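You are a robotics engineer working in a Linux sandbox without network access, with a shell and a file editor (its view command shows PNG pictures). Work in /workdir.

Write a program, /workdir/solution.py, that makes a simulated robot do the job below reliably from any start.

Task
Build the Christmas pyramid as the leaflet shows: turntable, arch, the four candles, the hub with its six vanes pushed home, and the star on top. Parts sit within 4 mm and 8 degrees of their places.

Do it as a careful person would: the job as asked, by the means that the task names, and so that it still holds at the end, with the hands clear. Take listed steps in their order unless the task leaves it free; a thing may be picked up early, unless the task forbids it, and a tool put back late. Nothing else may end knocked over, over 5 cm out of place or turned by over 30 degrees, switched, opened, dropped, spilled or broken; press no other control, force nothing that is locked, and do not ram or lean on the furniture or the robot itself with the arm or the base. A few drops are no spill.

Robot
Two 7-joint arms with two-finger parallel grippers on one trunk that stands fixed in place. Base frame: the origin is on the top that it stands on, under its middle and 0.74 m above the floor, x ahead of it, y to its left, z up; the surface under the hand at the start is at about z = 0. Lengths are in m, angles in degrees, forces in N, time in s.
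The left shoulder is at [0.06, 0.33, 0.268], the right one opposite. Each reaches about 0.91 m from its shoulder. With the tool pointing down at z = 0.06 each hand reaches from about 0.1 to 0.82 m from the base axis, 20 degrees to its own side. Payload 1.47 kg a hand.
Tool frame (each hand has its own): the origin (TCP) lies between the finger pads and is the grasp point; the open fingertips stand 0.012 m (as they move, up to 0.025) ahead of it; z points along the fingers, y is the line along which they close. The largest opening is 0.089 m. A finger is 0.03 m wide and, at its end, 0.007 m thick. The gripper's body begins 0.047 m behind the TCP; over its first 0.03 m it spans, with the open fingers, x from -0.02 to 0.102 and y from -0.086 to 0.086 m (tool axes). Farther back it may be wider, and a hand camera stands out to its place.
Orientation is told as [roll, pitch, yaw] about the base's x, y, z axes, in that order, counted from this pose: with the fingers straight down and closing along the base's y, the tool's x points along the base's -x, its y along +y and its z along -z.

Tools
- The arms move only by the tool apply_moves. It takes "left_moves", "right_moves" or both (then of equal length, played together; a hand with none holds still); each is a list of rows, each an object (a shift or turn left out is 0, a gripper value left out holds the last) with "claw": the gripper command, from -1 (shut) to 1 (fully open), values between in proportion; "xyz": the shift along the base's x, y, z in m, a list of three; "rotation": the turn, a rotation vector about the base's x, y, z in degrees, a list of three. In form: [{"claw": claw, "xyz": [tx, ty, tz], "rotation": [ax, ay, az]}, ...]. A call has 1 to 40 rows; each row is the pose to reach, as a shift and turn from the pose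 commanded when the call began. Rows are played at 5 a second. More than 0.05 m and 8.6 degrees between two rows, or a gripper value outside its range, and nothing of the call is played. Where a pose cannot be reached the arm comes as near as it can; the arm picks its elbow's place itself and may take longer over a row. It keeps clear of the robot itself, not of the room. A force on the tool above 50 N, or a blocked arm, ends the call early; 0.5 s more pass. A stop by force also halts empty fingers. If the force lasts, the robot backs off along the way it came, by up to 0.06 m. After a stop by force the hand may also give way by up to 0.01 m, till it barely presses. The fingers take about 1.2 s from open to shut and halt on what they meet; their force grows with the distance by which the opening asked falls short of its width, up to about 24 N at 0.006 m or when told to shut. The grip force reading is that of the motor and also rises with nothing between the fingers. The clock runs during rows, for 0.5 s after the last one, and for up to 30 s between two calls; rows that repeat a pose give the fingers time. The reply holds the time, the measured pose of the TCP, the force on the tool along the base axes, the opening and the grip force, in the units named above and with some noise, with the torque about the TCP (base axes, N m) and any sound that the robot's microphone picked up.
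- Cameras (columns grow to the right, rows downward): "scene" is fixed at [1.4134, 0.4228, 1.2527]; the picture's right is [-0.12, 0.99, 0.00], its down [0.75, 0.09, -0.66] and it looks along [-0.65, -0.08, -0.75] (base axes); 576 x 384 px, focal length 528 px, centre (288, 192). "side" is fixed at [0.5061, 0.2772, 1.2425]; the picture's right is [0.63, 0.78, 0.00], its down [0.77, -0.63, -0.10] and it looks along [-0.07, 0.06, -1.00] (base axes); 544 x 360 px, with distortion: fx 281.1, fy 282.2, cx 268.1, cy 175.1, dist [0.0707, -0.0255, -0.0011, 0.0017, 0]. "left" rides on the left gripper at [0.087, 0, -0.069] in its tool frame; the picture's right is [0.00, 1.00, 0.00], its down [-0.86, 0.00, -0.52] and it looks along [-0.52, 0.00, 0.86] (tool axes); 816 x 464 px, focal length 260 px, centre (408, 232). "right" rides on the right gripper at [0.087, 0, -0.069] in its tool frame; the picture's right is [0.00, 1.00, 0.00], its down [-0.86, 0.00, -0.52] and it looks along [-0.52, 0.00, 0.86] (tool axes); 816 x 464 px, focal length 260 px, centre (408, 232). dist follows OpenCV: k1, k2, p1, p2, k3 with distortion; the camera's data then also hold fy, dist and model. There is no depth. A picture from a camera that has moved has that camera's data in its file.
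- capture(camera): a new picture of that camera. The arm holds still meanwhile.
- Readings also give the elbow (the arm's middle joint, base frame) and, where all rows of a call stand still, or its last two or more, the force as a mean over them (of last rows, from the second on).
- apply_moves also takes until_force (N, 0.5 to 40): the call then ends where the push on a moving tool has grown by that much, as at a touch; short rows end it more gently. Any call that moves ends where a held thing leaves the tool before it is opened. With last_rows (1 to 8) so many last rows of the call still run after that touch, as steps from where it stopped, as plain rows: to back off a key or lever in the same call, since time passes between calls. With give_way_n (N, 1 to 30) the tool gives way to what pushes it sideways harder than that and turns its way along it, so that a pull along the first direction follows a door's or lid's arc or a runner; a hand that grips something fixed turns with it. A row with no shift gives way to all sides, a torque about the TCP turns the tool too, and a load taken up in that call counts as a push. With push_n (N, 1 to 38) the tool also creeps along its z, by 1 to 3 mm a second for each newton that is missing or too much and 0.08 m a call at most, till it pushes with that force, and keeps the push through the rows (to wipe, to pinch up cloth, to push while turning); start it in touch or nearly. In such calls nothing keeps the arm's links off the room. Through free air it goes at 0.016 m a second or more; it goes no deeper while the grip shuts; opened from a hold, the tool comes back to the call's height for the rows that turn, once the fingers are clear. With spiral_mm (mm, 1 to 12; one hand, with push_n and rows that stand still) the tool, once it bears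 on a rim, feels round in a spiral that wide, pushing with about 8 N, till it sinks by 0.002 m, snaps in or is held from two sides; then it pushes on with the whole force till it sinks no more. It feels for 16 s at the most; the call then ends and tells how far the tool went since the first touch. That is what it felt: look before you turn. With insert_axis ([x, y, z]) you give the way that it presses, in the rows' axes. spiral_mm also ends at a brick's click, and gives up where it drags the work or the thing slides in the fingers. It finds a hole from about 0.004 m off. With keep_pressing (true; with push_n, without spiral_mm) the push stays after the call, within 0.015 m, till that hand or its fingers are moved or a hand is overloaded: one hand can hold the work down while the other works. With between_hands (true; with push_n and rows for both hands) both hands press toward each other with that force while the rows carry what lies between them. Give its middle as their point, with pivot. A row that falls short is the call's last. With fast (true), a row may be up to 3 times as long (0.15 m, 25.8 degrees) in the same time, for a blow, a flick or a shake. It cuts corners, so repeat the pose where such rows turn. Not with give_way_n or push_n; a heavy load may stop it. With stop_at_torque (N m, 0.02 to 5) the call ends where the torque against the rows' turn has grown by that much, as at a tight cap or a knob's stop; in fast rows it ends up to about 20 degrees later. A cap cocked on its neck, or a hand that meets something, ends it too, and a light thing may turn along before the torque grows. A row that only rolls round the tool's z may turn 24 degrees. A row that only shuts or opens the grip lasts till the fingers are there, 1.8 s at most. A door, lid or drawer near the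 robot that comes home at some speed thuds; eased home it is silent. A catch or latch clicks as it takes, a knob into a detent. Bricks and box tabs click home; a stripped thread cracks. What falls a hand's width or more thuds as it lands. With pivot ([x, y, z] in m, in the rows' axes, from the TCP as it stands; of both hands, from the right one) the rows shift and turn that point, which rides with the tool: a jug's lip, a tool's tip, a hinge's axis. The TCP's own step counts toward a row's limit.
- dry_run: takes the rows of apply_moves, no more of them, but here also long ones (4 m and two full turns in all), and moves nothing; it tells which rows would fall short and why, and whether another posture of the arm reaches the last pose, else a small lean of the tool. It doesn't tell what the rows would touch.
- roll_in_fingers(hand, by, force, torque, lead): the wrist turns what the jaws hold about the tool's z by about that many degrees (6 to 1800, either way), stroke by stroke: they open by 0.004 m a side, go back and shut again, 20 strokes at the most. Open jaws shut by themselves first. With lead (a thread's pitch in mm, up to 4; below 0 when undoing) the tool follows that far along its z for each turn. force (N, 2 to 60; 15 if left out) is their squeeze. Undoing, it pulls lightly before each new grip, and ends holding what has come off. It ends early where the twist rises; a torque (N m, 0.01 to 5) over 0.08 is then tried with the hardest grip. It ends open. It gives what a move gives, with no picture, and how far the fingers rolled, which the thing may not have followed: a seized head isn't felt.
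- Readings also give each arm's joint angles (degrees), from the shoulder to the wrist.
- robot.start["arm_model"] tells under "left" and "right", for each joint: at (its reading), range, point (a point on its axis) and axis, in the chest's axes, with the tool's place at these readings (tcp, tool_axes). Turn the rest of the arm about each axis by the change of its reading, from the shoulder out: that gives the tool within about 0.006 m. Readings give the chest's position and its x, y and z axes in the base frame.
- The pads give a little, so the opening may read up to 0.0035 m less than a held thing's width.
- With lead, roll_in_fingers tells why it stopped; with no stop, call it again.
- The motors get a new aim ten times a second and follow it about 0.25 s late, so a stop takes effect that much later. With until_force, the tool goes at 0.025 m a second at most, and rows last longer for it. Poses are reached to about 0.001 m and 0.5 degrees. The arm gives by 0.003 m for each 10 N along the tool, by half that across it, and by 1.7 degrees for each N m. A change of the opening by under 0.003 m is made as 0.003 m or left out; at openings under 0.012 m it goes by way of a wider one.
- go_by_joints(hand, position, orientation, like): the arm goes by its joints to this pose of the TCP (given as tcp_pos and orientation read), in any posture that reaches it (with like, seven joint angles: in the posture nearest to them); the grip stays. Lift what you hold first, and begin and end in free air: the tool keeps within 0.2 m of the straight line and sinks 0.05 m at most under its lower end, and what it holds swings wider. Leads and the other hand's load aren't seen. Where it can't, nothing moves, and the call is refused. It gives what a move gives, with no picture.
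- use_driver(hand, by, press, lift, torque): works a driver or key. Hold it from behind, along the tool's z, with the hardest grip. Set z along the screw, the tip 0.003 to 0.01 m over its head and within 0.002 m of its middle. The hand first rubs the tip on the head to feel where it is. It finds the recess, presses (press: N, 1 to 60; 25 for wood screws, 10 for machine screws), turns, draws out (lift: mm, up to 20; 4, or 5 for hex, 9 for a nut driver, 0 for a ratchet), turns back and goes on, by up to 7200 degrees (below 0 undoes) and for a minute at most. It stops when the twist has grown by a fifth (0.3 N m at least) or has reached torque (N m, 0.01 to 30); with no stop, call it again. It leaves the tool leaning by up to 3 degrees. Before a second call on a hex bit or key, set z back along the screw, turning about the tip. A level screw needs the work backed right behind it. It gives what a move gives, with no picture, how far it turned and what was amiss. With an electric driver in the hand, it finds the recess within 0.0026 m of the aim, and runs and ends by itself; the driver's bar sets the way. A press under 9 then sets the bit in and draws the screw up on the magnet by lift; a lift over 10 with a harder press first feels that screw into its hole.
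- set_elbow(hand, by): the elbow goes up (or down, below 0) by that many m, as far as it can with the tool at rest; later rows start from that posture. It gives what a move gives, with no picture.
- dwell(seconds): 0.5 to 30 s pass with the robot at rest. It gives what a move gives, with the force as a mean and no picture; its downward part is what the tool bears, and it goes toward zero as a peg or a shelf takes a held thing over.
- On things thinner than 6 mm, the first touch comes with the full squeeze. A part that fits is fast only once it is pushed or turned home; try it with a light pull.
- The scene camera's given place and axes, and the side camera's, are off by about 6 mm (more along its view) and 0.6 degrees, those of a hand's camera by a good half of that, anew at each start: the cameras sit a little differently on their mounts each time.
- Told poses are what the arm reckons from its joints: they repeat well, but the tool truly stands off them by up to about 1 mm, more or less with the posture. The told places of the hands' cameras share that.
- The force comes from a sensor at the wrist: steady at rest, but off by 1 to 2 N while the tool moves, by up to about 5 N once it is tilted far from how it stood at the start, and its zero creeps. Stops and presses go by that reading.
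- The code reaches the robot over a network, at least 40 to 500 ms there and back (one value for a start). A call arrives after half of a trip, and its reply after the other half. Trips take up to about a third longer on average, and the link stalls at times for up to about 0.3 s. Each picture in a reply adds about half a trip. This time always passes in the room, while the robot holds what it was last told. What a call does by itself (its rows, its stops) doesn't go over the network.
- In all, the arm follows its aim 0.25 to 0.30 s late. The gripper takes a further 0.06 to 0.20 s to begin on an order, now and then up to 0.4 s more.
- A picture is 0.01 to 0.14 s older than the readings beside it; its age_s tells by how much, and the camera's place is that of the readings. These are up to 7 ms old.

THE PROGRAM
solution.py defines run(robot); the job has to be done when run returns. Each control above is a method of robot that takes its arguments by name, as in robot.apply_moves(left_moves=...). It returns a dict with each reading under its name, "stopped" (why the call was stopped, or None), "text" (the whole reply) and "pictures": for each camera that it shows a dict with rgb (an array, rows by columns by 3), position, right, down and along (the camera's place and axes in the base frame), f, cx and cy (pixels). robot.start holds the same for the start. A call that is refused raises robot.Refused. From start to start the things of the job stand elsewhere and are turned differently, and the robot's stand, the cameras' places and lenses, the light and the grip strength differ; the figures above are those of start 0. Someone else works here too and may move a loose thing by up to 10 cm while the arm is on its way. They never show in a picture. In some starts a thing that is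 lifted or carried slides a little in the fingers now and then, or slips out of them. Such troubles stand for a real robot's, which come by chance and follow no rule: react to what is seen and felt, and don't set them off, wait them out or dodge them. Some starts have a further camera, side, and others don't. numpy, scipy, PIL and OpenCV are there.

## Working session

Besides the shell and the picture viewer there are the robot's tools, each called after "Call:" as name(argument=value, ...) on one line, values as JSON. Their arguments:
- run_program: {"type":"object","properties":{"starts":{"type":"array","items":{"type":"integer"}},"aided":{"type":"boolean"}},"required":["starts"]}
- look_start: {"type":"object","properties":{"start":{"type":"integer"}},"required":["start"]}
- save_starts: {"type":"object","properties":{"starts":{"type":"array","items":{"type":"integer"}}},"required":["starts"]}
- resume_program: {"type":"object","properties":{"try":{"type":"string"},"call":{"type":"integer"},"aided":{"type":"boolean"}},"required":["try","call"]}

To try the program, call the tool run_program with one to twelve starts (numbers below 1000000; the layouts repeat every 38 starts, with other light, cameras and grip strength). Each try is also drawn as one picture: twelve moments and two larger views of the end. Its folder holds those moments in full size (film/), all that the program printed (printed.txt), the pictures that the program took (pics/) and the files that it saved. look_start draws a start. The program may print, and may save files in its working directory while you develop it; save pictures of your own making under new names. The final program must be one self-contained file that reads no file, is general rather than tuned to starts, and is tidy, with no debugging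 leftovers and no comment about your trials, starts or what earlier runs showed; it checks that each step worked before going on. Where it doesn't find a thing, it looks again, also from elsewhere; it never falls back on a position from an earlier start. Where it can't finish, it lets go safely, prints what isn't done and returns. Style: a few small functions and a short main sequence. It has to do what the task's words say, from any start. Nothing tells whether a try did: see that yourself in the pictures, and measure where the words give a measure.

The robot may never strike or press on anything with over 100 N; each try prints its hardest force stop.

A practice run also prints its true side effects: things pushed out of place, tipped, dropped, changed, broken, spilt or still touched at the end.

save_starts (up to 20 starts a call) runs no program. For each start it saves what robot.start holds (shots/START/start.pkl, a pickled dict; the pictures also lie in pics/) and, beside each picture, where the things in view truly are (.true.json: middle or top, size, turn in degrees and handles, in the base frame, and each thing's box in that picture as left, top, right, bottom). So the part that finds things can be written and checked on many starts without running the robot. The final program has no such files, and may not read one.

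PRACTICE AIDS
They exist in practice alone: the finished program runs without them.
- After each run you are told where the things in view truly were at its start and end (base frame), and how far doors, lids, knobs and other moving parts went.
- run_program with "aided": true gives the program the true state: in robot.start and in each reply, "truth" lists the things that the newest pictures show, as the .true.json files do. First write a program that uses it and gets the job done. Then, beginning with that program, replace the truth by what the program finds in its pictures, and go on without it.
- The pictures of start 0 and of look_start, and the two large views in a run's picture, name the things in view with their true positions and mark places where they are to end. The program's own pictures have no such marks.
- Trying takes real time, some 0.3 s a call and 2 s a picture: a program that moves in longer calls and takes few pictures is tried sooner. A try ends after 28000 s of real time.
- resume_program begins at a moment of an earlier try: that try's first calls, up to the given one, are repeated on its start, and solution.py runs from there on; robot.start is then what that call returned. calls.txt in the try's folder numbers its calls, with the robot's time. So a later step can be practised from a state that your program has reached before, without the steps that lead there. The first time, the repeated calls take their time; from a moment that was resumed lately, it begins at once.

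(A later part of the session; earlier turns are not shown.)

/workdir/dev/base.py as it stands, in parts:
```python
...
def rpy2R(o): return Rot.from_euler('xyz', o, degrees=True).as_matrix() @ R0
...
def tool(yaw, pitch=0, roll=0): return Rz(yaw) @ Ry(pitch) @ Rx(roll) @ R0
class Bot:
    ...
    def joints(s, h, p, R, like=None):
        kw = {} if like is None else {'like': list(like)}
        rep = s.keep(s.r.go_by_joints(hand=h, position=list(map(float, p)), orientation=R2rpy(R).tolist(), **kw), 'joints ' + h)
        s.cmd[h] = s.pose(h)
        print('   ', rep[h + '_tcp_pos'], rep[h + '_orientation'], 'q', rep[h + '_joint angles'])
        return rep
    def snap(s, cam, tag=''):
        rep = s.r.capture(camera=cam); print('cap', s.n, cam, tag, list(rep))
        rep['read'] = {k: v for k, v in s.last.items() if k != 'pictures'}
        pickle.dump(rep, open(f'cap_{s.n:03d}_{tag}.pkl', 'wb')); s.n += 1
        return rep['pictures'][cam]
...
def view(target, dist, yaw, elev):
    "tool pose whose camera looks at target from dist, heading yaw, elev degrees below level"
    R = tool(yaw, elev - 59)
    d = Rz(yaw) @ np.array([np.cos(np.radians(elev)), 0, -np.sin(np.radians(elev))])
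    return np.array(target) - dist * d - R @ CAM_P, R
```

Call:
run_program(starts=[2], aided=true)

```text
start 2: the program ran to its end; ended at 121 s after 67 calls; force stops 0; side effects: none; picture: runs/006_start2/film.png
truly, at the start (base frame, m): pyramid turntable middle [0.554, 0.129, 0.098], turned -54.0 degrees; pyramid arch middle [0.141, 0.098, 0.094], turned 53.0 degrees; pyramid hub middle [0.412, 0.026, 0.019], turned 29.0 degrees; pyramid star middle [0.236, -0.185, 0.026], turned 44.0 degrees; pyramid vane middle [0.679, 0.304, 0.055], turned -19.0 degrees; pyramid vane middle [0.699, 0.361, 0.055], turned -19.0 degrees; pyramid vane middle [0.719, 0.417, 0.055], turned -19.0 degrees; pyramid vane middle [0.632, 0.321, 0.055], turned -19.0 degrees; pyramid vane middle [0.652, 0.377, 0.055], turned -19.0 degrees; pyramid vane middle [0.672, 0.434, 0.055], turned -19.0 degrees; pyramid candle middle [0.496, 0.397, 0.049], turned 45.0 degrees; pyramid candle middle [0.526, 0.427, 0.049], turned 45.0 degrees; pyramid candle middle [0.555, 0.456, 0.049], turned 45.0 degrees; pyramid candle middle [0.585, 0.486, 0.049], turned 45.0 degrees; pyramid base middle [0.4, 0.237, 0.019], turned 45.0 degrees; candle block middle [0.54, 0.442, 0.012], turned 45.0 degrees
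truly, at the end (base frame, m): pyramid turntable middle [0.554, 0.129, 0.098], turned -54.0 degrees; pyramid arch middle [0.141, 0.098, 0.094], turned 53.0 degrees; pyramid hub middle [0.412, 0.026, 0.019], turned 29.0 degrees; pyramid star middle [0.236, -0.185, 0.026], turned 44.0 degrees; pyramid vane middle [0.679, 0.304, 0.055], turned -19.0 degrees; pyramid vane middle [0.699, 0.361, 0.055], turned -19.0 degrees; pyramid vane middle [0.719, 0.417, 0.055], turned -19.0 degrees; pyramid vane middle [0.632, 0.321, 0.055], turned -19.0 degrees; pyramid vane middle [0.652, 0.377, 0.055], turned -19.0 degrees; pyramid vane middle [0.672, 0.434, 0.055], turned -19.0 degrees; pyramid candle middle [0.496, 0.397, 0.049], turned 45.0 degrees; pyramid candle middle [0.526, 0.427, 0.049], turned 45.0 degrees; pyramid candle middle [0.555, 0.456, 0.049], turned 45.0 degrees; pyramid candle middle [0.585, 0.486, 0.049], turned 45.0 degrees; candle block middle [0.54, 0.442, 0.012], turned 45.0 degrees; pyramid base middle [0.4, 0.237, 0.019], turned 45.0 degrees
'taken', 'truth', 'pictures']
-- move left t 90.4 stopped None pics []
    [0.1179, 0.067, 0.3203] [0.0, 25.9, -127.0] F [0.3, 0.4, -0.2] w 0.0887 q [60.2, -27.5, 24.8, 125.5, -7.4, 98.0, 133.8]
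-- move left t 93.8 stopped None pics []
    [0.1458, 0.0943, 0.3193] [0.0, -4.2, 143.1] F [-0.2, 0.2, 0.1] w 0.0887 q [85.4, -43.3, -11.6, 136.6, -5.3, 89.3, 40.4]
-- move left t 95.5 stopped None pics []
    [0.1459, 0.0943, 0.2171] [-0.1, -4.1, 143.3] F [0.0, 0.3, 0.0] w 0.0887 q [84.6, -43.3, -13.9, 153.3, -7.4, 72.7, 40.4]
cap 16 left arch ['stopped', 'text', 'taken', 'truth', 'pictures']
-- move left t 97.6 stopped None pics []
    [0.1457, 0.0947, 0.33] [0.0, -4.0, 143.2] F [0.3, 0.0, 0.1] w 0.0887 q [85.5, -43.2, -11.4, 134.9, -5.2, 90.8, 40.6]
-- move left t 102.3 stopped None pics []
    [0.5936, 0.3049, 0.3299] [8.1, 22.2, 16.5] F [0.3, 0.2, 0.4] w 0.0887 q [171.7, -58.7, -100.8, 19.5, -63.4, 139.0, -148.6]
-- move left t 104.8 stopped None pics []
    [0.5936, 0.304, 0.1097] [8.5, 22.0, 16.5] F [0.2, -0.1, 0.2] w 0.0887 q [140.1, -74.1, -95.1, 75.0, -61.5, 109.7, -128.8]
cap 17 left vane ['stopped', 'text', 'taken', 'truth', 'pictures']
-- move left t 108.1 stopped None pics []
    [0.5765, 0.3177, 0.1251] [-9.8, 7.7, -41.2] F [-0.3, -0.2, -0.5] w 0.0887 q [129.1, -97.6, -67.2, 93.7, -85.5, 120.5, -175.6]
cap 18 left vane ['stopped', 'text', 'taken', 'truth', 'pictures']
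-- move left t 112.2 stopped None pics []
    [0.5598, 0.3099, 0.1254] [-9.9, 8.3, 48.9] F [-0.3, 0.5, -0.3] w 0.0887 q [110.1, -96.2, -74.1, 114.5, -81.4, 96.6, -85.0]
cap 19 left vane ['stopped', 'text', 'taken', 'truth', 'pictures']
-- move left t 114.8 stopped None pics []
    [0.56, 0.3097, 0.2904] [-10.0, 8.3, 48.8] F [-0.2, 0.4, -0.4] w 0.0887 q [117.8, -81.6, -59.4, 99.1, -67.0, 107.7, -84.2]
-- move left t 116.6 stopped None pics []
    [0.445, 0.3697, 0.2896] [-9.9, 7.9, 22.8] F [-0.5, 0.1, -0.2] w 0.0887 q [103.7, -90.4, -50.2, 113.7, -59.0, 119.5, -106.3]
-- move left t 118.5 stopped stopped in row 5 (left hand): the arm was blocked (upper arm on something outside); the commanded pose is now the measured one pics []
    [0.4468, 0.3672, 0.1613] [-9.5, 8.5, 22.4] F [-0.9, 0.3, -0.4] w 0.0887 q [93.6, -97.4, -66.8, 127.5, -69.1, 107.6, -111.3]
cap 20 left cand ['stopped', 'text', 'taken', 'truth', 'pictures']
-- move left t 120.9 stopped None pics []
    [0.4497, 0.3997, 0.3002] [-9.6, 8.5, 22.4] F [-0.9, 0.3, -0.6] w 0.0887 q [98.9, -84.1, -53.0, 109.6, -55.8, 117.3, -113.7]
```

```bash
cd /workdir; cat > dev/sheet.py <<'E'
import pickle, cv2, glob, sys, numpy as np
from PIL import Image
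def load(f):
    d=pickle.load(open(f,'rb')); return list(d['pictures'].values())[0], d
def sheet(files, out, crop=None, sc=1, cols=2):
    ims=[]
    for f in files:
        im=load(f)[0]['rgb'] if f.endswith('pkl') else np.array(Image.open(f).convert('RGB'))
        if crop: im=im[crop[1]:crop[3],crop[0]:crop[2]]
        im=cv2.resize(im,None,fx=sc,fy=sc,interpolation=cv2.INTER_CUBIC if sc>=1 else cv2.INTER_AREA).copy()
        cv2.putText(im,f.split('/')[-1][:-4],(3,14),0,0.5,(255,0,255),1)
        ims.append(im)
    H=max(i.shape[0] for i in ims); W=max(i.shape[1] for i in ims)
    ims=[np.pad(i,((0,H-i.shape[0]),(0,W-i.shape[1]),(0,0))) for i in ims]
    while len(ims)%cols: ims.append(np.zeros_like(ims[0]))
    Image.fromarray(np.vstack([np.hstack(ims[i:i+cols]) for i in range(0,len(ims),cols)])).save(out)
E
python3 - <<'E'
import sys; sys.path.insert(0,'dev')
from sheet import *
r='runs/006_start2/'
sheet(sorted(glob.glob(r+'cap*hub.pkl'))+sorted(glob.glob(r+'cap*star.pkl')),'tmp/a.png',crop=(298,132,518,332),sc=2,cols=4)
sheet(sorted(glob.glob(r+'cap*tt.pkl'))+sorted(glob.glob(r+'cap*base.pkl'))[-1:],'tmp/b.png',cols=2)
E
```

```text
(no output)
```

View /workdir/tmp/a.png

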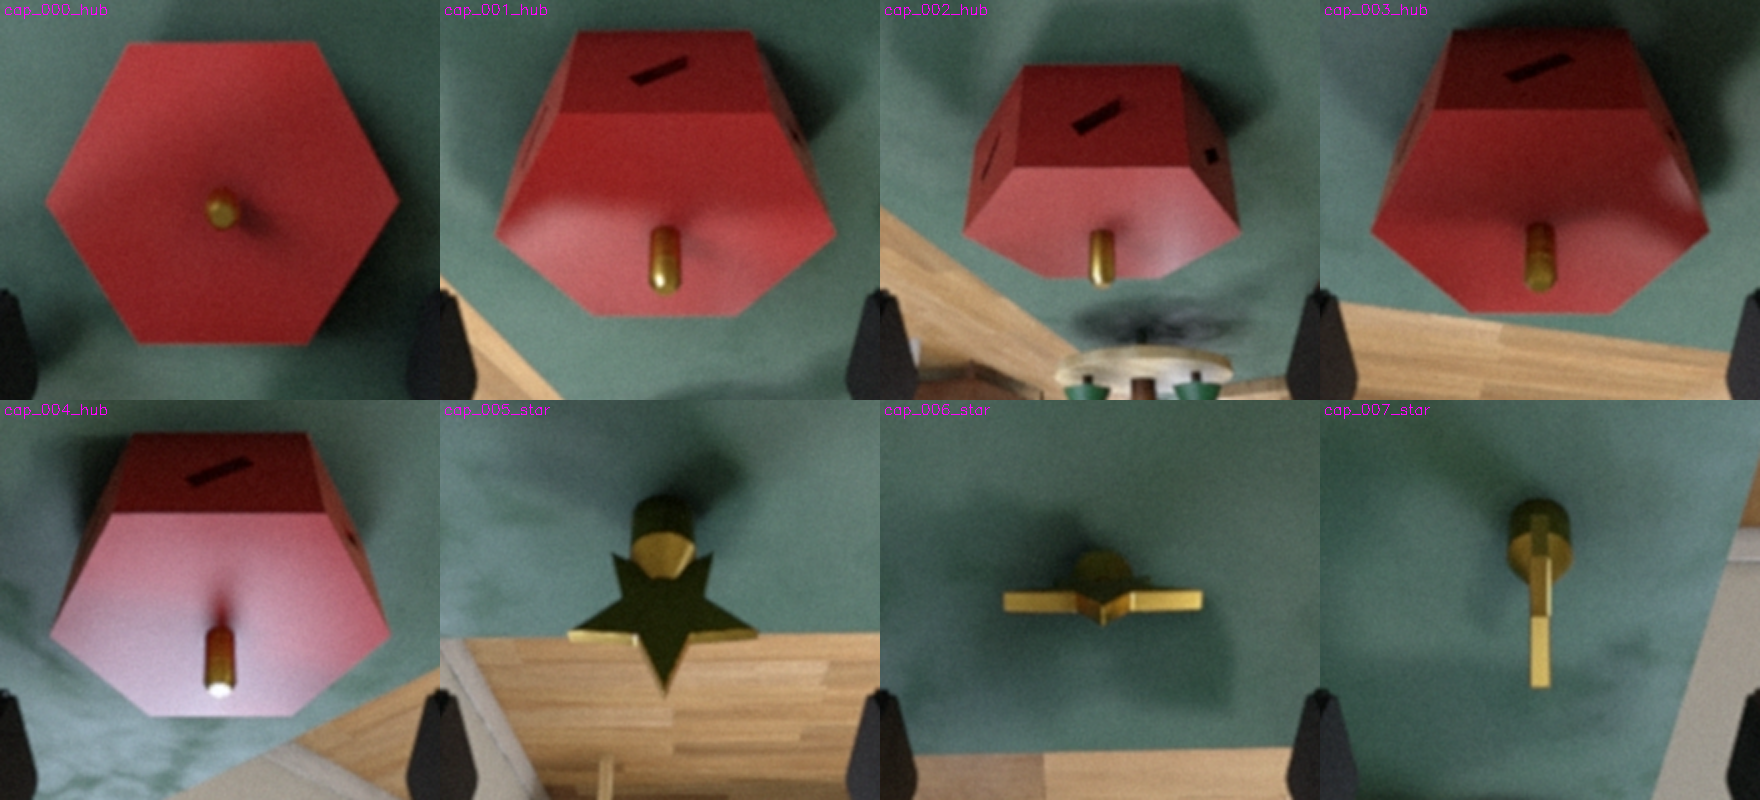

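View /workdir/tmp/b.png

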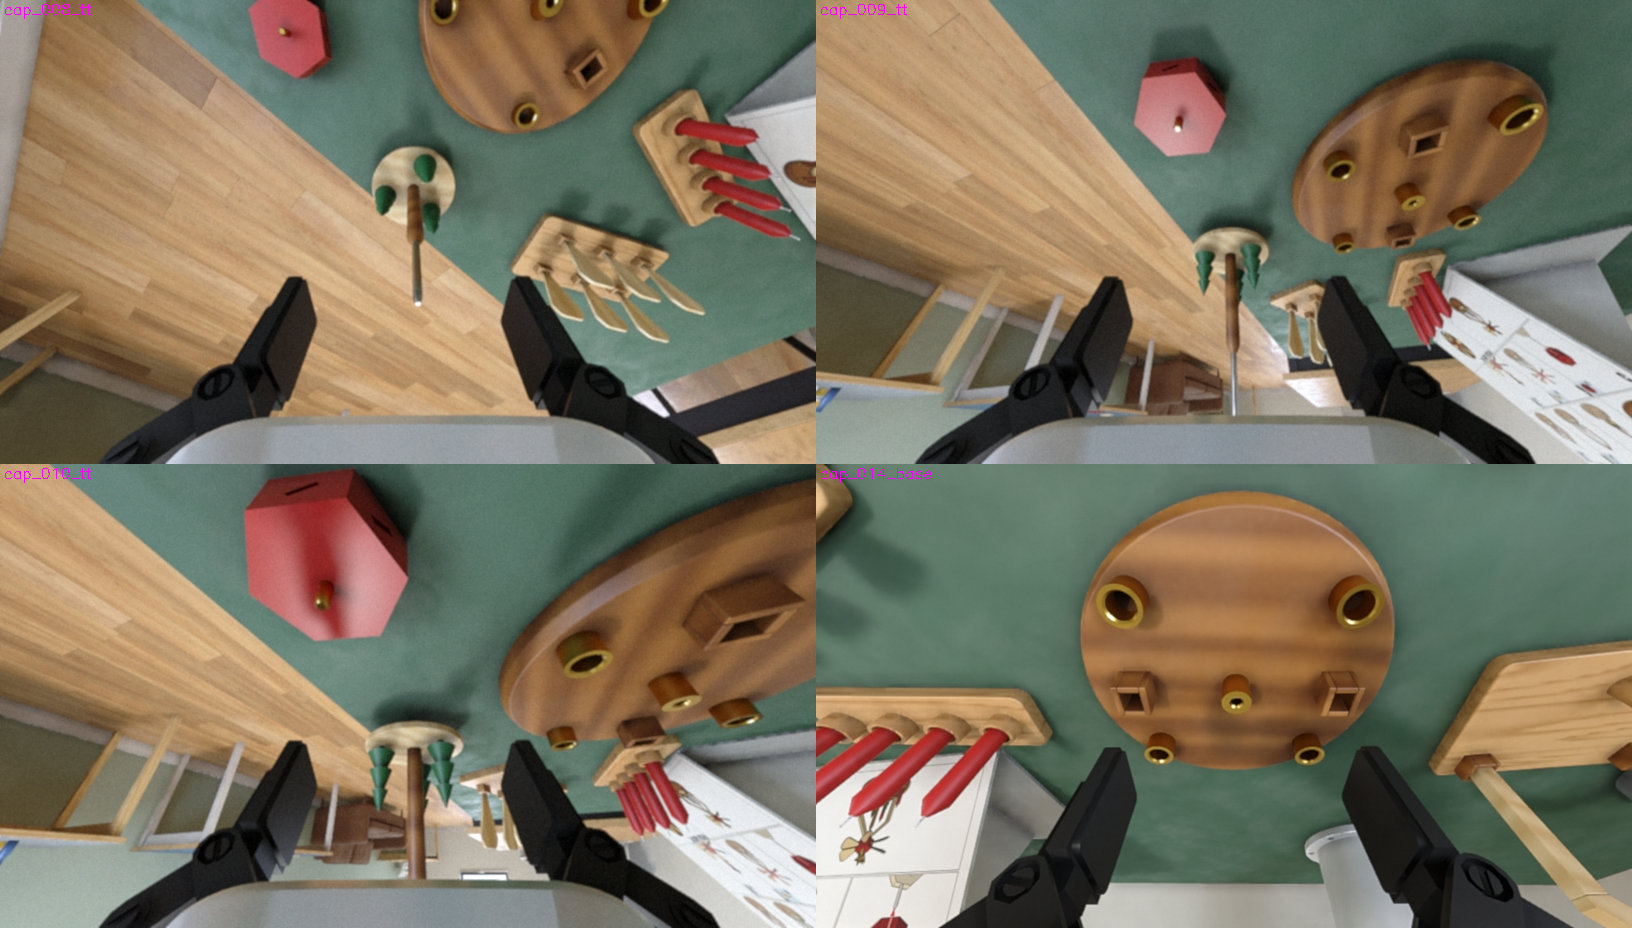

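```bash
cd /workdir; python3 - <<'E'
import sys; sys.path.insert(0,'dev')
from sheet import *
r='runs/006_start2/'
sheet([r+'cap_012_base.pkl',r+'cap_015_arch.pkl',r+'cap_016_arch.pkl',r+'cap_017_vane.pkl',r+'cap_018_vane.pkl',r+'cap_019_vane.pkl'],'tmp/b.png',cols=2)
E
```

```text
(no output)
```

View /workdir/tmp/b.png

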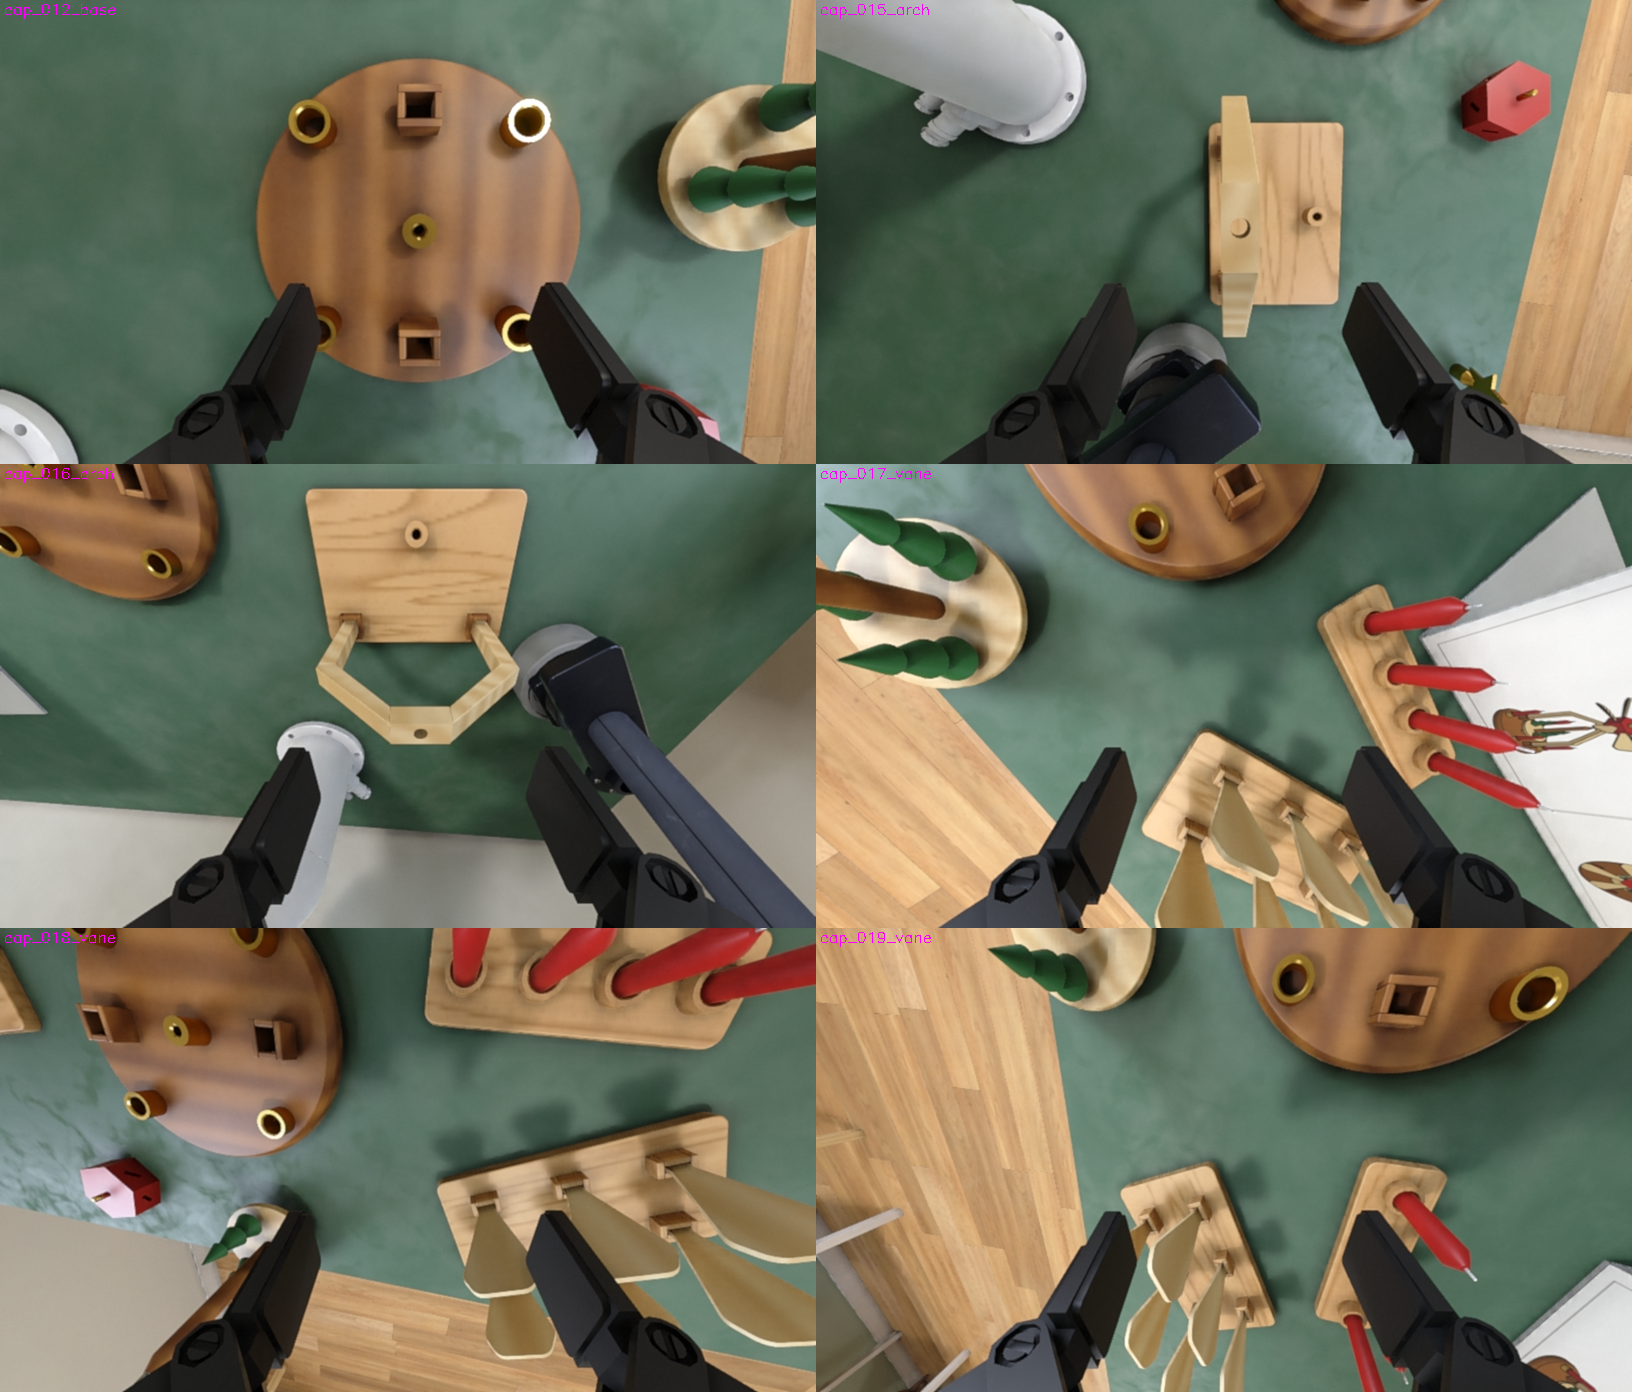

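```bash
cd /workdir; python3 - <<'E'
import sys; sys.path.insert(0,'dev')
from base import *
import glob
np.set_printoptions(precision=4,suppress=True,linewidth=150)
def mount(rd,h,pic):
    R=rpy2R(rd[h+'_orientation']); p=np.array(rd[h+'_tcp_pos'])
    C=np.c_[pic['right'],pic['down'],pic['along']]
    return np.r_[R.T@(pic['position']-p)*1000, (R.T@C)[:,2]]
for s in range(0,8):
    d=pickle.load(open(f'shots/{s}/start.pkl','rb'))
    print(s,mount(d,'left',d['pictures']['left']),mount(d,'right',d['pictures']['right']))
for f in sorted(glob.glob('runs/006_start2/cap*.pkl')):
    d=pickle.load(open(f,'rb')); h=list(d['pictures'])[0]
    print(f[-16:],h,mount(d['read'],h,d['pictures'][h]), d['pictures'][h]['age_s'])
# finger region across starts
from PIL import Image
ims=[]
for s in range(12):
    d=pickle.load(open(f'shots/{s}/start.pkl','rb'))
    ims.append(d['pictures']['right']['rgb'][250:,130:690])
Image.fromarray(np.vstack([np.hstack(ims[i:i+3]) for i in range(0,12,3)])).save('tmp/a.png')
E
```

```text
0 [ 86.8772   0.4743 -70.151   -0.5149  -0.0014   0.8572] [ 86.3     -0.3    -69.7     -0.5151  -0.001    0.8572]
1 [ 86.9      0.     -69.7     -0.5175  -0.0007   0.8557] [ 86.6      0.2    -69.7     -0.5174  -0.0004   0.8558]
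2 [ 86.5004   0.027  -69.9002  -0.5166   0.0021   0.8562] [ 86.9     -0.2    -69.6     -0.5173   0.0018   0.8558]
3 [ 86.6     -0.3    -70.1     -0.5171   0.0007   0.8559] [ 86.6      0.3    -69.5     -0.5176   0.0006   0.8557]
4 [ 86.8999   0.0291 -70.2002  -0.5174  -0.0012   0.8558] [ 87.1009   0.448  -69.9     -0.5173   0.       0.8559]
5 [ 86.2772  -0.0508 -70.4507  -0.5164  -0.0002   0.8563] [ 87.2      0.4    -69.6     -0.5166  -0.0001   0.8562]
6 [ 86.3779  -0.0223 -70.0509  -0.5161   0.0012   0.8566] [ 87.3     -0.1    -69.7     -0.5168   0.0008   0.8561]
7 [ 86.9     -0.1    -70.1     -0.5188   0.0001   0.8549] [ 86.6795   0.5701 -69.6505  -0.5178   0.       0.8555]
/cap_000_hub.pkl right [ 87.0691  -0.1509 -69.3001  -0.5194   0.0026   0.8545] 0.027
/cap_001_hub.pkl right [ 86.4939  -0.0824 -69.9795  -0.5173   0.0006   0.8558] 0.022
/cap_002_hub.pkl right [ 86.8522  -0.2188 -69.8478  -0.5175   0.0015   0.8556] 0.029
/cap_003_hub.pkl right [ 86.9122  -0.3865 -69.7198  -0.5163   0.0013   0.8565] 0.033
/cap_004_hub.pkl right [ 86.3485  -0.5008 -69.6324  -0.515    0.0003   0.8572] 0.036
cap_005_star.pkl right [ 86.3832  -0.5314 -69.5593  -0.5145   0.0018   0.8574] 0.043
cap_006_star.pkl right [ 87.0947  -0.5258 -69.1809  -0.5169   0.001    0.856 ] 0.033
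cap_007_star.pkl right [ 86.1341  -0.3244 -69.606   -0.5147  -0.0006   0.8574] 0.023
2/cap_008_tt.pkl right [ 87.1841  -0.2733 -69.5396  -0.5157   0.0025   0.8569] 0.022
2/cap_009_tt.pkl right [ 86.8763  -0.3978 -69.9202  -0.5183   0.002    0.8552] 0.029
2/cap_010_tt.pkl right [ 86.8484  -0.0484 -69.7161  -0.5173   0.001    0.8558] 0.029
cap_011_base.pkl left [ 87.0732   0.006  -69.8859  -0.5165   0.0018   0.8562] 0.049
cap_012_base.pkl left [ 87.3408   0.495  -70.0339  -0.517   -0.0016   0.856 ] 0.022
cap_013_base.pkl left [ 87.3974  -0.1416 -70.304   -0.5177  -0.002    0.8555] 0.04
cap_014_base.pkl left [ 86.3717  -0.1016 -70.1436  -0.5176  -0.0009   0.8556] 0.048
cap_015_arch.pkl left [ 87.3255   0.11   -70.1532  -0.5175  -0.001    0.8556] 0.024
cap_016_arch.pkl left [ 86.493   -0.3116 -70.0629  -0.5185  -0.0008   0.8551] 0.033
cap_017_vane.pkl left [ 86.7035  -0.0165 -69.9265  -0.5179   0.0017   0.8554] 0.041
cap_018_vane.pkl left [ 86.0309  -0.0672 -70.4149  -0.5121   0.003    0.8589] 0.051
cap_019_vane.pkl left [ 86.3807  -0.1502 -69.9687  -0.5186   0.0006   0.8551] 0.034
cap_020_cand.pkl left [ 86.8156  -0.4323 -69.7085  -0.5175   0.002    0.8557] 0.049
```

View /workdir/tmp/a.png

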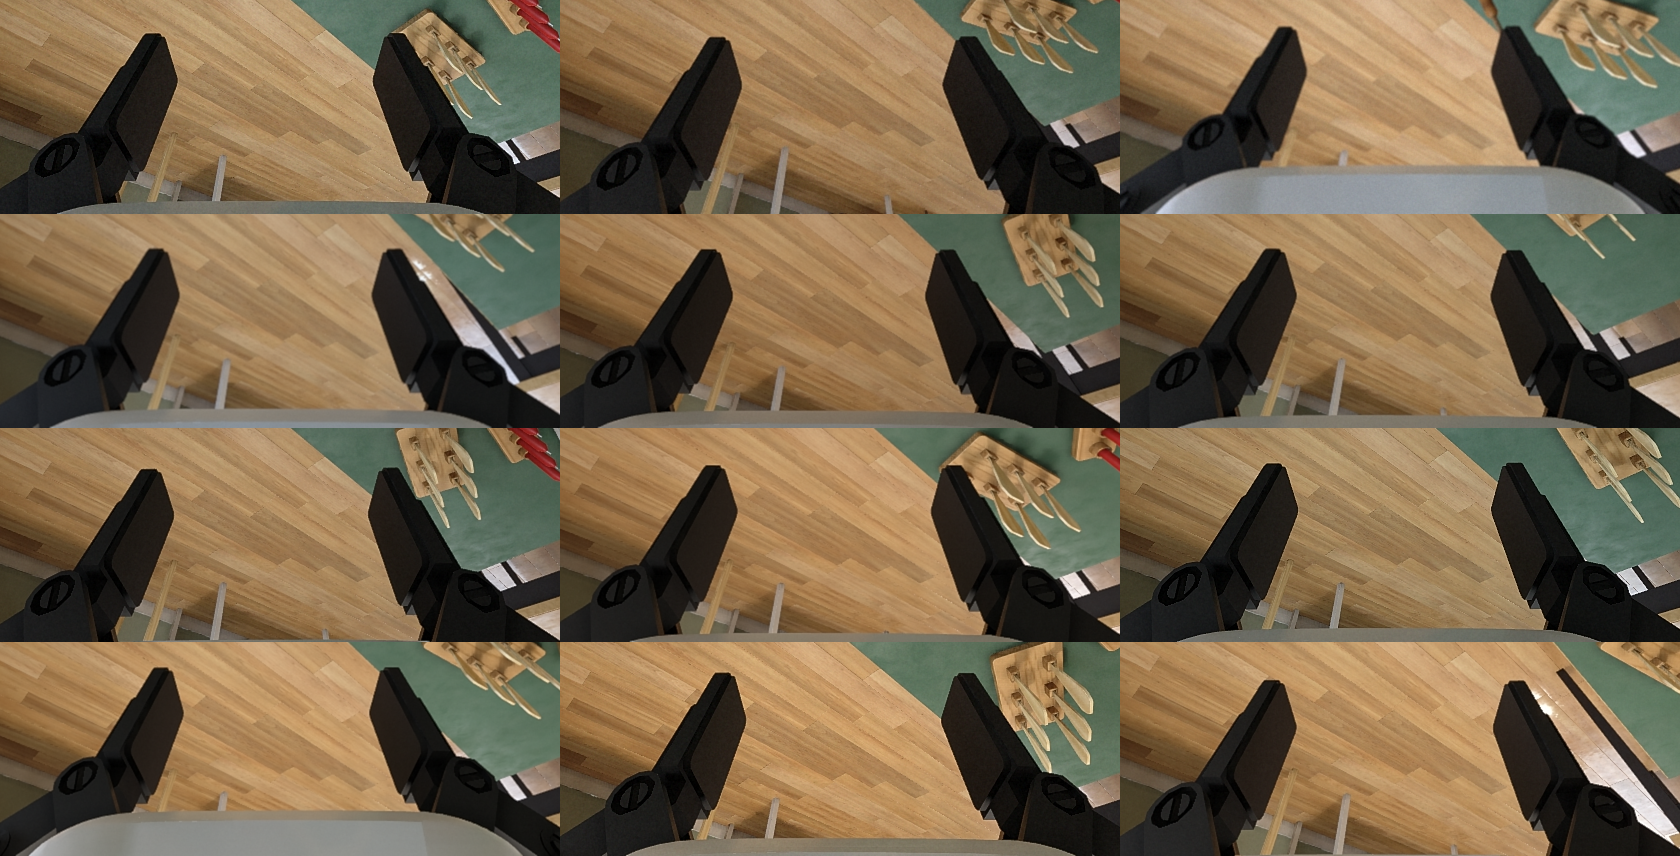

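```bash
cd /workdir; cat > dev/kin.py <<'E'
def frame(p=(0, 0, 0), R=np.eye(3)):
    T = np.eye(4); T[:3, :3] = R; T[:3, 3] = p
    return T
class Kin:
    def __init__(s, start, h):
        m = start['arm_model'][h]
        C = np.array(start['chest axes']).T; c = np.array(start['chest position'])
        s.at = np.array(m['at']); s.lo, s.hi = np.array(m['range']).T
        s.point = np.array(m['point']) @ C.T + c
        s.axis = np.array(m['axis']) @ C.T; s.axis /= np.linalg.norm(s.axis, axis=1)[:, None]
        s.T0 = frame(C @ m['tcp'] + c, Rot.from_matrix(C @ np.array(m['tool_axes']).T).as_matrix())
    def fk(s, q):
        Rs = Rot.from_rotvec(s.axis * np.radians(np.array(q) - s.at)[:, None]).as_matrix()
        T = np.eye(4); P = []; A = []
        for R, p, a in zip(Rs, s.point, s.axis):
            P.append(T[:3, :3] @ p + T[:3, 3]); A.append(T[:3, :3] @ a)
            T = T @ frame(p - R @ p, R)
        return T @ s.T0, np.array(P), np.array(A)
    def ik(s, goal, q, pull=None):
        q = np.array(q, float)
        for i in range(80):
            T, P, A = s.fk(q)
            e = np.r_[goal[:3, 3] - T[:3, 3], 0.3 * Rot.from_matrix(goal[:3, :3] @ T[:3, :3].T).as_rotvec()]
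            if np.linalg.norm(e) < 2e-4 and (pull is None or i > 15): return q
            J = np.vstack([np.cross(A, T[:3, 3] - P).T, 0.3 * A.T])
            Ji = J.T @ np.linalg.inv(J @ J.T + 1e-4 * np.eye(6))
            d = np.degrees(Ji @ e)
            if pull is not None and i < 15: d += 0.4 * (np.eye(7) - Ji @ J) @ (pull - q)
            q = np.clip(q + d * min(1, 25 / np.abs(d).max()), s.lo + 4, s.hi - 4)
        return None
E
cat > dev/ex3.py <<'E'
def run(robot):
    np.set_printoptions(precision=4,suppress=True,linewidth=150)
    b = Bot(robot)
    K = {h: Kin(robot.start, h) for h in ('left', 'right')}
    def go(h, p, R, pull=None):
        q = K[h].ik(frame(p, R), b.last[h + '_joint angles'], pull)
        print('want', q)
        t = time.time()
        rep = b.joints(h, p, R, q)
        print('fk', K[h].fk(rep[h + '_joint angles'])[0][:3, 3], time.time() - t)
        return rep
    rep = go('right', [0.35, -0.1, 0.33], tool(-60))
    print(rep['text'])
    for i in range(4):
        t = time.time()
        p = robot.capture(camera='right')['pictures']['right']; print(p['position'], p['along'], time.time() - t)
        t = time.time()
        r = robot.dwell(seconds=0.5); print(r['right_tcp_pos'], r['right_orientation'], r['right_force'], r['time_s'], time.time() - t)
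    r = robot.dry_run(right_moves=[{'xyz': [-0.3, 0.1, 0]}]); print(r)
    r = robot.dry_run(right_moves=[{'xyz': [-0.1, 0.1, 0]}]); print(r)
    r = robot.dry_run(right_moves=[{'xyz': [0.09, 0.56, -0.09]}]); print(r)
    go('left', [0.45, 0.33, 0.33], tool(-90))
    # vanes close up
    v = np.array([0.65, 0.277, 0.07])
    def look(h, tgt, dist, yaw, elev, tag, up=None):
        p, R = view(tgt, dist, yaw, elev)
        if up: go(h, [p[0], p[1], up], R)
        go(h, p, R); b.snap(h, tag)
    look('left', [0.669, 0.339, 0.09], 0.13, -40, 85, 'vane', 0.3)
    look('left', [0.669, 0.339, 0.09], 0.13, -130, 85, 'vane')
    look('left', [0.669, 0.339, 0.09], 0.13, -220, 85, 'vane')
    look('left', [0.689, 0.323, 0.06], 0.17, -220, 45, 'vane')
    look('left', [0.689, 0.323, 0.06], 0.17, -220, 30, 'vane')
    look('left', [0.548, 0.423, 0.06], 0.16, -135, 55, 'cand', 0.3)
    look('left', [0.548, 0.423, 0.06], 0.16, -225, 55, 'cand')
    base = [0.4, 0.237, 0.03]
    look('left', base, 0.15, -225, 85, 'base', 0.3)
    look('left', base, 0.15, -135, 85, 'base')
    look('left', base, 0.15, -45, 85, 'base')
    look('left', base, 0.17, -45, 55, 'base')
    look('left', base, 0.17, -135, 55, 'base')
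    look('left', base, 0.17, -225, 55, 'base')
    look('left', base, 0.12, -225, 45, 'base')
    go('left', [0.4, 0.25, 0.3], tool(-200))
    go('left', [0.45, 0.4, 0.33], tool(-90))
    look('right', base, 0.15, 0, 85, 'base', 0.3)
    look('right', base, 0.15, -90, 85, 'base')
    look('right', base, 0.15, -180, 85, 'base')
    look('right', base, 0.17, -225, 55, 'base')
    look('right', [0.151, 0.069, 0.11], 0.22, -170, 55, 'tt', 0.33)
    look('right', [0.134, 0.191, 0.12], 0.19, -215, 55, 'arch', 0.33)
    look('right', [0.151, 0.069, 0.09], 0.22, -200, 35, 'tt', 0.33)
E
cat dev/base.py dev/kin.py dev/ex3.py > solution.py
```

```text
(no output)
```

Call:
run_program(starts=[0])

```text
start 0: the program crashed; ended at 10 s after 14 calls; force stops 0; side effects: none; picture: runs/007_start0/film.png
truly, at the start (base frame, m): pyramid turntable middle [0.151, 0.069, 0.11], turned -40.0 degrees; pyramid arch middle [0.134, 0.191, 0.094], turned 48.0 degrees; pyramid hub middle [0.272, 0.009, 0.019], turned 10.0 degrees; pyramid star middle [0.114, -0.109, 0.026], turned 44.0 degrees; pyramid vane middle [0.65, 0.277, 0.055], turned -40.0 degrees; pyramid vane middle [0.689, 0.323, 0.055], turned -40.0 degrees; pyramid vane middle [0.727, 0.369, 0.055], turned -40.0 degrees; pyramid vane middle [0.612, 0.309, 0.055], turned -40.0 degrees; pyramid vane middle [0.65, 0.355, 0.055], turned -40.0 degrees; pyramid vane middle [0.689, 0.401, 0.055], turned -40.0 degrees; pyramid candle middle [0.504, 0.378, 0.049], turned 45.0 degrees; pyramid candle middle [0.533, 0.408, 0.049], turned 45.0 degrees; pyramid candle middle [0.563, 0.438, 0.049], turned 45.0 degrees; pyramid candle middle [0.592, 0.468, 0.049], turned 45.0 degrees; candle block middle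 [0.548, 0.423, 0.012], turned 45.0 degrees; leaflet middle [0.539, 0.702, 0.133], turned 55.0 degrees
truly, at the end (base frame, m): pyramid turntable middle [0.151, 0.069, 0.11], turned -40.0 degrees; pyramid arch middle [0.134, 0.191, 0.094], turned 48.0 degrees; pyramid hub middle [0.272, 0.009, 0.019], turned 10.0 degrees; pyramid star middle [0.114, -0.109, 0.026], turned 44.0 degrees; pyramid vane middle [0.65, 0.277, 0.055], turned -40.0 degrees; pyramid vane middle [0.689, 0.323, 0.055], turned -40.0 degrees; pyramid vane middle [0.727, 0.369, 0.055], turned -40.0 degrees; pyramid vane middle [0.612, 0.309, 0.055], turned -40.0 degrees; pyramid vane middle [0.65, 0.355, 0.055], turned -40.0 degrees; pyramid vane middle [0.689, 0.401, 0.055], turned -40.0 degrees; pyramid candle middle [0.504, 0.378, 0.049], turned 45.0 degrees; pyramid candle middle [0.533, 0.408, 0.049], turned 45.0 degrees; pyramid candle middle [0.563, 0.438, 0.049], turned 45.0 degrees; pyramid candle middle [0.592, 0.468, 0.049], turned 45.0 degrees; pyramid base middle [0.4, 0.237, 0.019], turned 45.0 degrees; candle block middle [0.548, 0.423, 0.012], turned 45.0 degrees
0.8574] 2.1703178882598877
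[0.3497, -0.0999, 0.3302] [0.1, 0.1, -59.9] [0.0, -0.2, 0.0] 3.2 1.052581548690796
[ 0.3067 -0.0254  0.4001] [ 0.2581 -0.4457 -0.8572] 1.4410486221313477
[0.3497, -0.0999, 0.3302] [0.1, 0.1, -59.9] [-0.1, -0.2, -0.1] 4.5 0.8572313785552979
[ 0.3067 -0.0254  0.4001] [ 0.2581 -0.4457 -0.8572] 1.4997754096984863
[0.3497, -0.0999, 0.3302] [0.1, 0.1, -59.9] [0.0, -0.1, -0.1] 5.9 0.9072072505950928
[ 0.3067 -0.0254  0.4001] [ 0.2581 -0.4457 -0.8572] 2.024322271347046
[0.3497, -0.0999, 0.3302] [0.1, 0.1, -59.9] [0.2, -0.1, -0.1] 7.3 0.963874101638794
{'stopped': None, 'text': 'every row is in reach', 'every row is in reach': '', 'pictures': {}}
{'stopped': None, 'text': 'every row is in reach', 'every row is in reach': '', 'pictures': {}}
{'stopped': None, 'text': 'right hand would fall short: row 1 (row 1: the arm is stretched; short by 0.216 m and 0.0 degrees; no clear posture reaches the last pose from here)', 'right hand would fall short': 'row 1 (row 1: the arm is stretched; short by 0.216 m and 0.0 degrees; no clear posture reaches the last pose from here)', 'pictures': {}}
want [-27.5628 -19.0593  23.1041 117.7459   7.4765  79.9578  83.0853]
-- joints left t 10.0 stopped None pics []
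    [0.4501, 0.3301, 0.33] [0.0, 0.2, -89.9] q [-26.9, -18.9, 22.6, 117.7, 7.1, 79.9, 83.4]
fk [0.4503 0.3305 0.3299] 1.7905964851379395
want None
Traceback (most recent call last):
  File "solution.py", line 109, in run
    look('left', [0.669, 0.339, 0.09], 0.13, -40, 85, 'vane', 0.3)
    ~~~~^^^^^^^^^^^^^^^^^^^^^^^^^^^^^^^^^^^^^^^^^^^^^^^^^^^^^^^^^^
  File "solution.py", line 107, in look
    if up: go(h, [p[0], p[1], up], R)
           ~~^^^^^^^^^^^^^^^^^^^^^^^^
  File "solution.py", line 89, in go
    rep = b.joints(h, p, R, q)
  File "solution.py", line 36, in joints
    rep = s.keep(s.r.go_by_joints(hand=h, position=list(map(float, p)), orientation=R2rpy(R).tolist(), **kw), 'joints ' + h)
                 ~~~~~~~~~~~~~~~~^^^^^^^^^^^^^^^^^^^^^^^^^^^^^^^^^^^^^^^^^^^^^^^^^^^^^^^^^^^^^^^^^^^^^^^^^^^
Refused: it found no way there; nothing moved
```

```bash
cd /workdir; python3 - <<'E'
s=open('dev/ex3.py').read()
a=s.index("    print(rep['text'])"); b=s.index("    go('left', [0.45, 0.33, 0.33]")
s=s[:a]+s[b:]
s=s.replace("        print('want', q)\n","        print('want', q)\n        if q is None: return None\n")
s=s.replace("        go(h, p, R); b.snap(h, tag)","        if go(h, p, R): b.snap(h, tag)")
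s=s.replace("    look('left', [0.669, 0.339, 0.09], 0.13, -40, 85, 'vane', 0.3)\n","    look('left', [0.669, 0.339, 0.09], 0.13, -40, 55, 'vane', 0.25)\n")
s=s.replace("""        rep = b.joints(h, p, R, q)
""","""        try: rep = b.joints(h, p, R, q)
        except robot.Refused as e:
            print('refused', e); return None
""")
open('dev/ex3.py','w').write(s)
E
cat dev/base.py dev/kin.py dev/ex3.py > solution.py
```

```text
(no output)
```

Call:
run_program(starts=[0], aided=true)

```text
start 0: the program ran to its end; ended at 61 s after 48 calls; force stops 0; side effects: none; picture: runs/008_start0/film.png
truly, at the start (base frame, m): pyramid turntable middle [0.151, 0.069, 0.11], turned -40.0 degrees; pyramid arch middle [0.134, 0.191, 0.094], turned 48.0 degrees; pyramid hub middle [0.272, 0.009, 0.019], turned 10.0 degrees; pyramid star middle [0.114, -0.109, 0.026], turned 44.0 degrees; pyramid vane middle [0.65, 0.277, 0.055], turned -40.0 degrees; pyramid vane middle [0.689, 0.323, 0.055], turned -40.0 degrees; pyramid vane middle [0.727, 0.369, 0.055], turned -40.0 degrees; pyramid vane middle [0.612, 0.309, 0.055], turned -40.0 degrees; pyramid vane middle [0.65, 0.355, 0.055], turned -40.0 degrees; pyramid vane middle [0.689, 0.401, 0.055], turned -40.0 degrees; pyramid candle middle [0.504, 0.378, 0.049], turned 45.0 degrees; pyramid candle middle [0.533, 0.408, 0.049], turned 45.0 degrees; pyramid candle middle [0.563, 0.438, 0.049], turned 45.0 degrees; pyramid candle middle [0.592, 0.468, 0.049], turned 45.0 degrees; candle block middle [0.548, 0.423, 0.012], turned 45.0 degrees; leaflet middle [0.539, 0.702, 0.133], turned 55.0 degrees
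truly, at the end (base frame, m): pyramid turntable middle [0.151, 0.069, 0.11], turned -40.0 degrees; pyramid arch middle [0.134, 0.191, 0.094], turned 48.0 degrees; pyramid hub middle [0.272, 0.009, 0.019], turned 10.0 degrees; pyramid star middle [0.114, -0.109, 0.026], turned 44.0 degrees; pyramid vane middle [0.603, 0.321, 0.055], turned 107.0 degrees; pyramid vane middle [0.663, 0.332, 0.055], turned -73.0 degrees; pyramid vane middle [0.721, 0.349, 0.055], turned -73.0 degrees; pyramid vane middle [0.591, 0.362, 0.055], turned -73.0 degrees; pyramid vane middle [0.648, 0.379, 0.055], turned -73.0 degrees; pyramid vane middle [0.708, 0.398, 0.055], turned -49.0 degrees; pyramid candle middle [0.504, 0.378, 0.049], turned 45.0 degrees; pyramid candle middle [0.533, 0.408, 0.049], turned 45.0 degrees; pyramid candle middle [0.563, 0.438, 0.049], turned 45.0 degrees; pyramid candle middle [0.592, 0.468, 0.049], turned 45.0 degrees; parts board middle [0.168, 0.161, 0.015], turned 48.0 degrees; candle block middle [0.548, 0.423, 0.012], turned 45.0 degrees
 -56.8]
fk [0.4002 0.2021 0.0786] 3.030606269836426
cap 13 right base ['stopped', 'text', 'taken', 'truth', 'pictures']
want [109.7917  53.3337 -53.3551  94.1914  23.4449  41.031   56.9588]
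-- joints right t 48.9 stopped None pics []
    [0.3651, 0.2372, 0.0798] [-0.1, 25.9, 179.9] q [108.6, 52.0, -51.6, 94.3, 21.0, 40.5, 58.4]
fk [0.365  0.2376 0.08  ] 4.446962833404541
cap 14 right base ['stopped', 'text', 'taken', 'truth', 'pictures']
want [ 85.061   53.1213 -45.3461  71.8322  41.5832  70.1671  82.5027]
-- joints right t 50.6 stopped None pics []
    [0.4035, 0.2329, 0.1064] [0.0, -3.8, 135.2] q [85.1, 53.1, -45.3, 71.7, 41.3, 70.2, 82.5]
fk [0.4039 0.2332 0.1072] 1.2061781883239746
cap 15 right base ['stopped', 'text', 'taken', 'truth', 'pictures']
want [133.6525 -17.3051 -54.1668 109.5997 -10.2666  82.2026  72.4448]
-- joints right t 53.0 stopped None pics []
    [0.1847, 0.0745, 0.3298] [-0.2, -3.8, -170.2] q [127.1, -15.6, -49.0, 110.1, -8.1, 81.5, 70.7]
fk [0.1846 0.0744 0.3302] 1.9443812370300293
want [127.5715 -12.1037 -53.2451 124.3846  -6.6782  64.7811  68.0384]
-- joints right t 54.3 stopped None pics []
    [0.1851, 0.0747, 0.2269] [0.0, -4.0, -170.1] q [124.0, -11.3, -50.1, 124.5, -5.5, 64.6, 67.2]
fk [0.1853 0.0747 0.2273] 1.1203293800354004
cap 16 right tt ['stopped', 'text', 'taken', 'truth', 'pictures']
want [123.019    9.4119 -48.9575  92.7578  11.0323  79.8631 107.6967]
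-- joints right t 56.3 stopped None pics []
    [0.1479, 0.1809, 0.33] [0.1, -3.7, 144.8] q [120.9, 9.2, -46.4, 92.5, 10.3, 80.0, 108.5]
fk [0.1478 0.1813 0.3305] 1.7360620498657227
want [121.0382  12.3007 -45.5424 108.9077  14.2075  61.6813 104.5898]
-- joints right t 57.6 stopped None pics []
    [0.1484, 0.1809, 0.2128] [0.1, -3.8, 145.0] q [118.7, 11.9, -42.9, 108.8, 13.3, 61.8, 105.2]
fk [0.1479 0.1807 0.2129] 1.044220209121704
cap 17 right arch ['stopped', 'text', 'taken', 'truth', 'pictures']
want [114.9544 -19.5472 -52.3514 114.2756   8.6501  80.4253  82.9566]
-- joints right t 59.3 stopped None pics []
    [0.2197, 0.0437, 0.3298] [-0.2, -24.1, 160.1] q [111.8, -18.4, -50.1, 114.3, 10.1, 80.6, 81.5]
fk [0.2195 0.0439 0.3302] 1.2335193157196045
want [115.4722 -10.004  -58.134  131.1749  17.2915  60.409   68.7015]
-- joints right t 60.6 stopped None pics []
    [0.2195, 0.0437, 0.1886] [0.0, -24.2, 160.3] q [115.8, -10.0, -58.7, 131.1, 17.5, 60.7, 68.2]
fk [0.2196 0.0434 0.1886] 1.1542339324951172
cap 18 right tt ['stopped', 'text', 'taken', 'truth', 'pictures']
```

```bash
cd /workdir; ls runs/008_start0/*.pkl | tr '\n' ' '; grep -n -B1 -A1 -i "refused\|None$\|stopped in" runs/008_start0/printed.txt | cut -c1-160 | head -20; python3 - <<'E'
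import sys; sys.path.insert(0,'dev')
from sheet import *
r='runs/008_start0/'
f=sorted(glob.glob(r+'cap*.pkl'))
sheet(f[:4],'tmp/a.png',crop=(208,60,608,400),sc=2,cols=2)
sheet(f[-3:],'tmp/b.png',crop=(258,30,558,440),sc=2,cols=3)
E
```

```text
runs/008_start0/cap_000_vane.pkl runs/008_start0/cap_001_vane.pkl runs/008_start0/cap_002_vane.pkl runs/008_start0/cap_003_vane.pkl runs/008_start0/cap_004_cand.pkl runs/008_start0/cap_005_cand.pkl runs/008_start0/cap_006_base.pkl runs/008_start0/cap_007_base.pkl runs/008_start0/cap_008_base.pkl runs/008_start0/cap_009_base.pkl runs/008_start0/cap_010_base.pkl runs/008_start0/cap_011_base.pkl runs/008_start0/cap_012_base.pkl runs/008_start0/cap_013_base.pkl runs/008_start0/cap_014_base.pkl runs/008_start0/cap_015_base.pkl runs/008_start0/cap_016_tt.pkl runs/008_start0/cap_017_arch.pkl runs/008_start0/cap_018_tt.pkl 32-cap 3 left vane ['stopped', 'text', 'taken', 'truth', 'pictures']
33:want None
34-want [-56.6482   9.1402  48.7744  96.9379  -4.5264  80.2445  37.8439]
--
94-fk [0.4495 0.4005 0.3299] 1.5136737823486328
95:want None
96:want None
97-want [ 42.5667  31.3467  14.0799 109.051   22.9224  20.7213 -56.7946]
```

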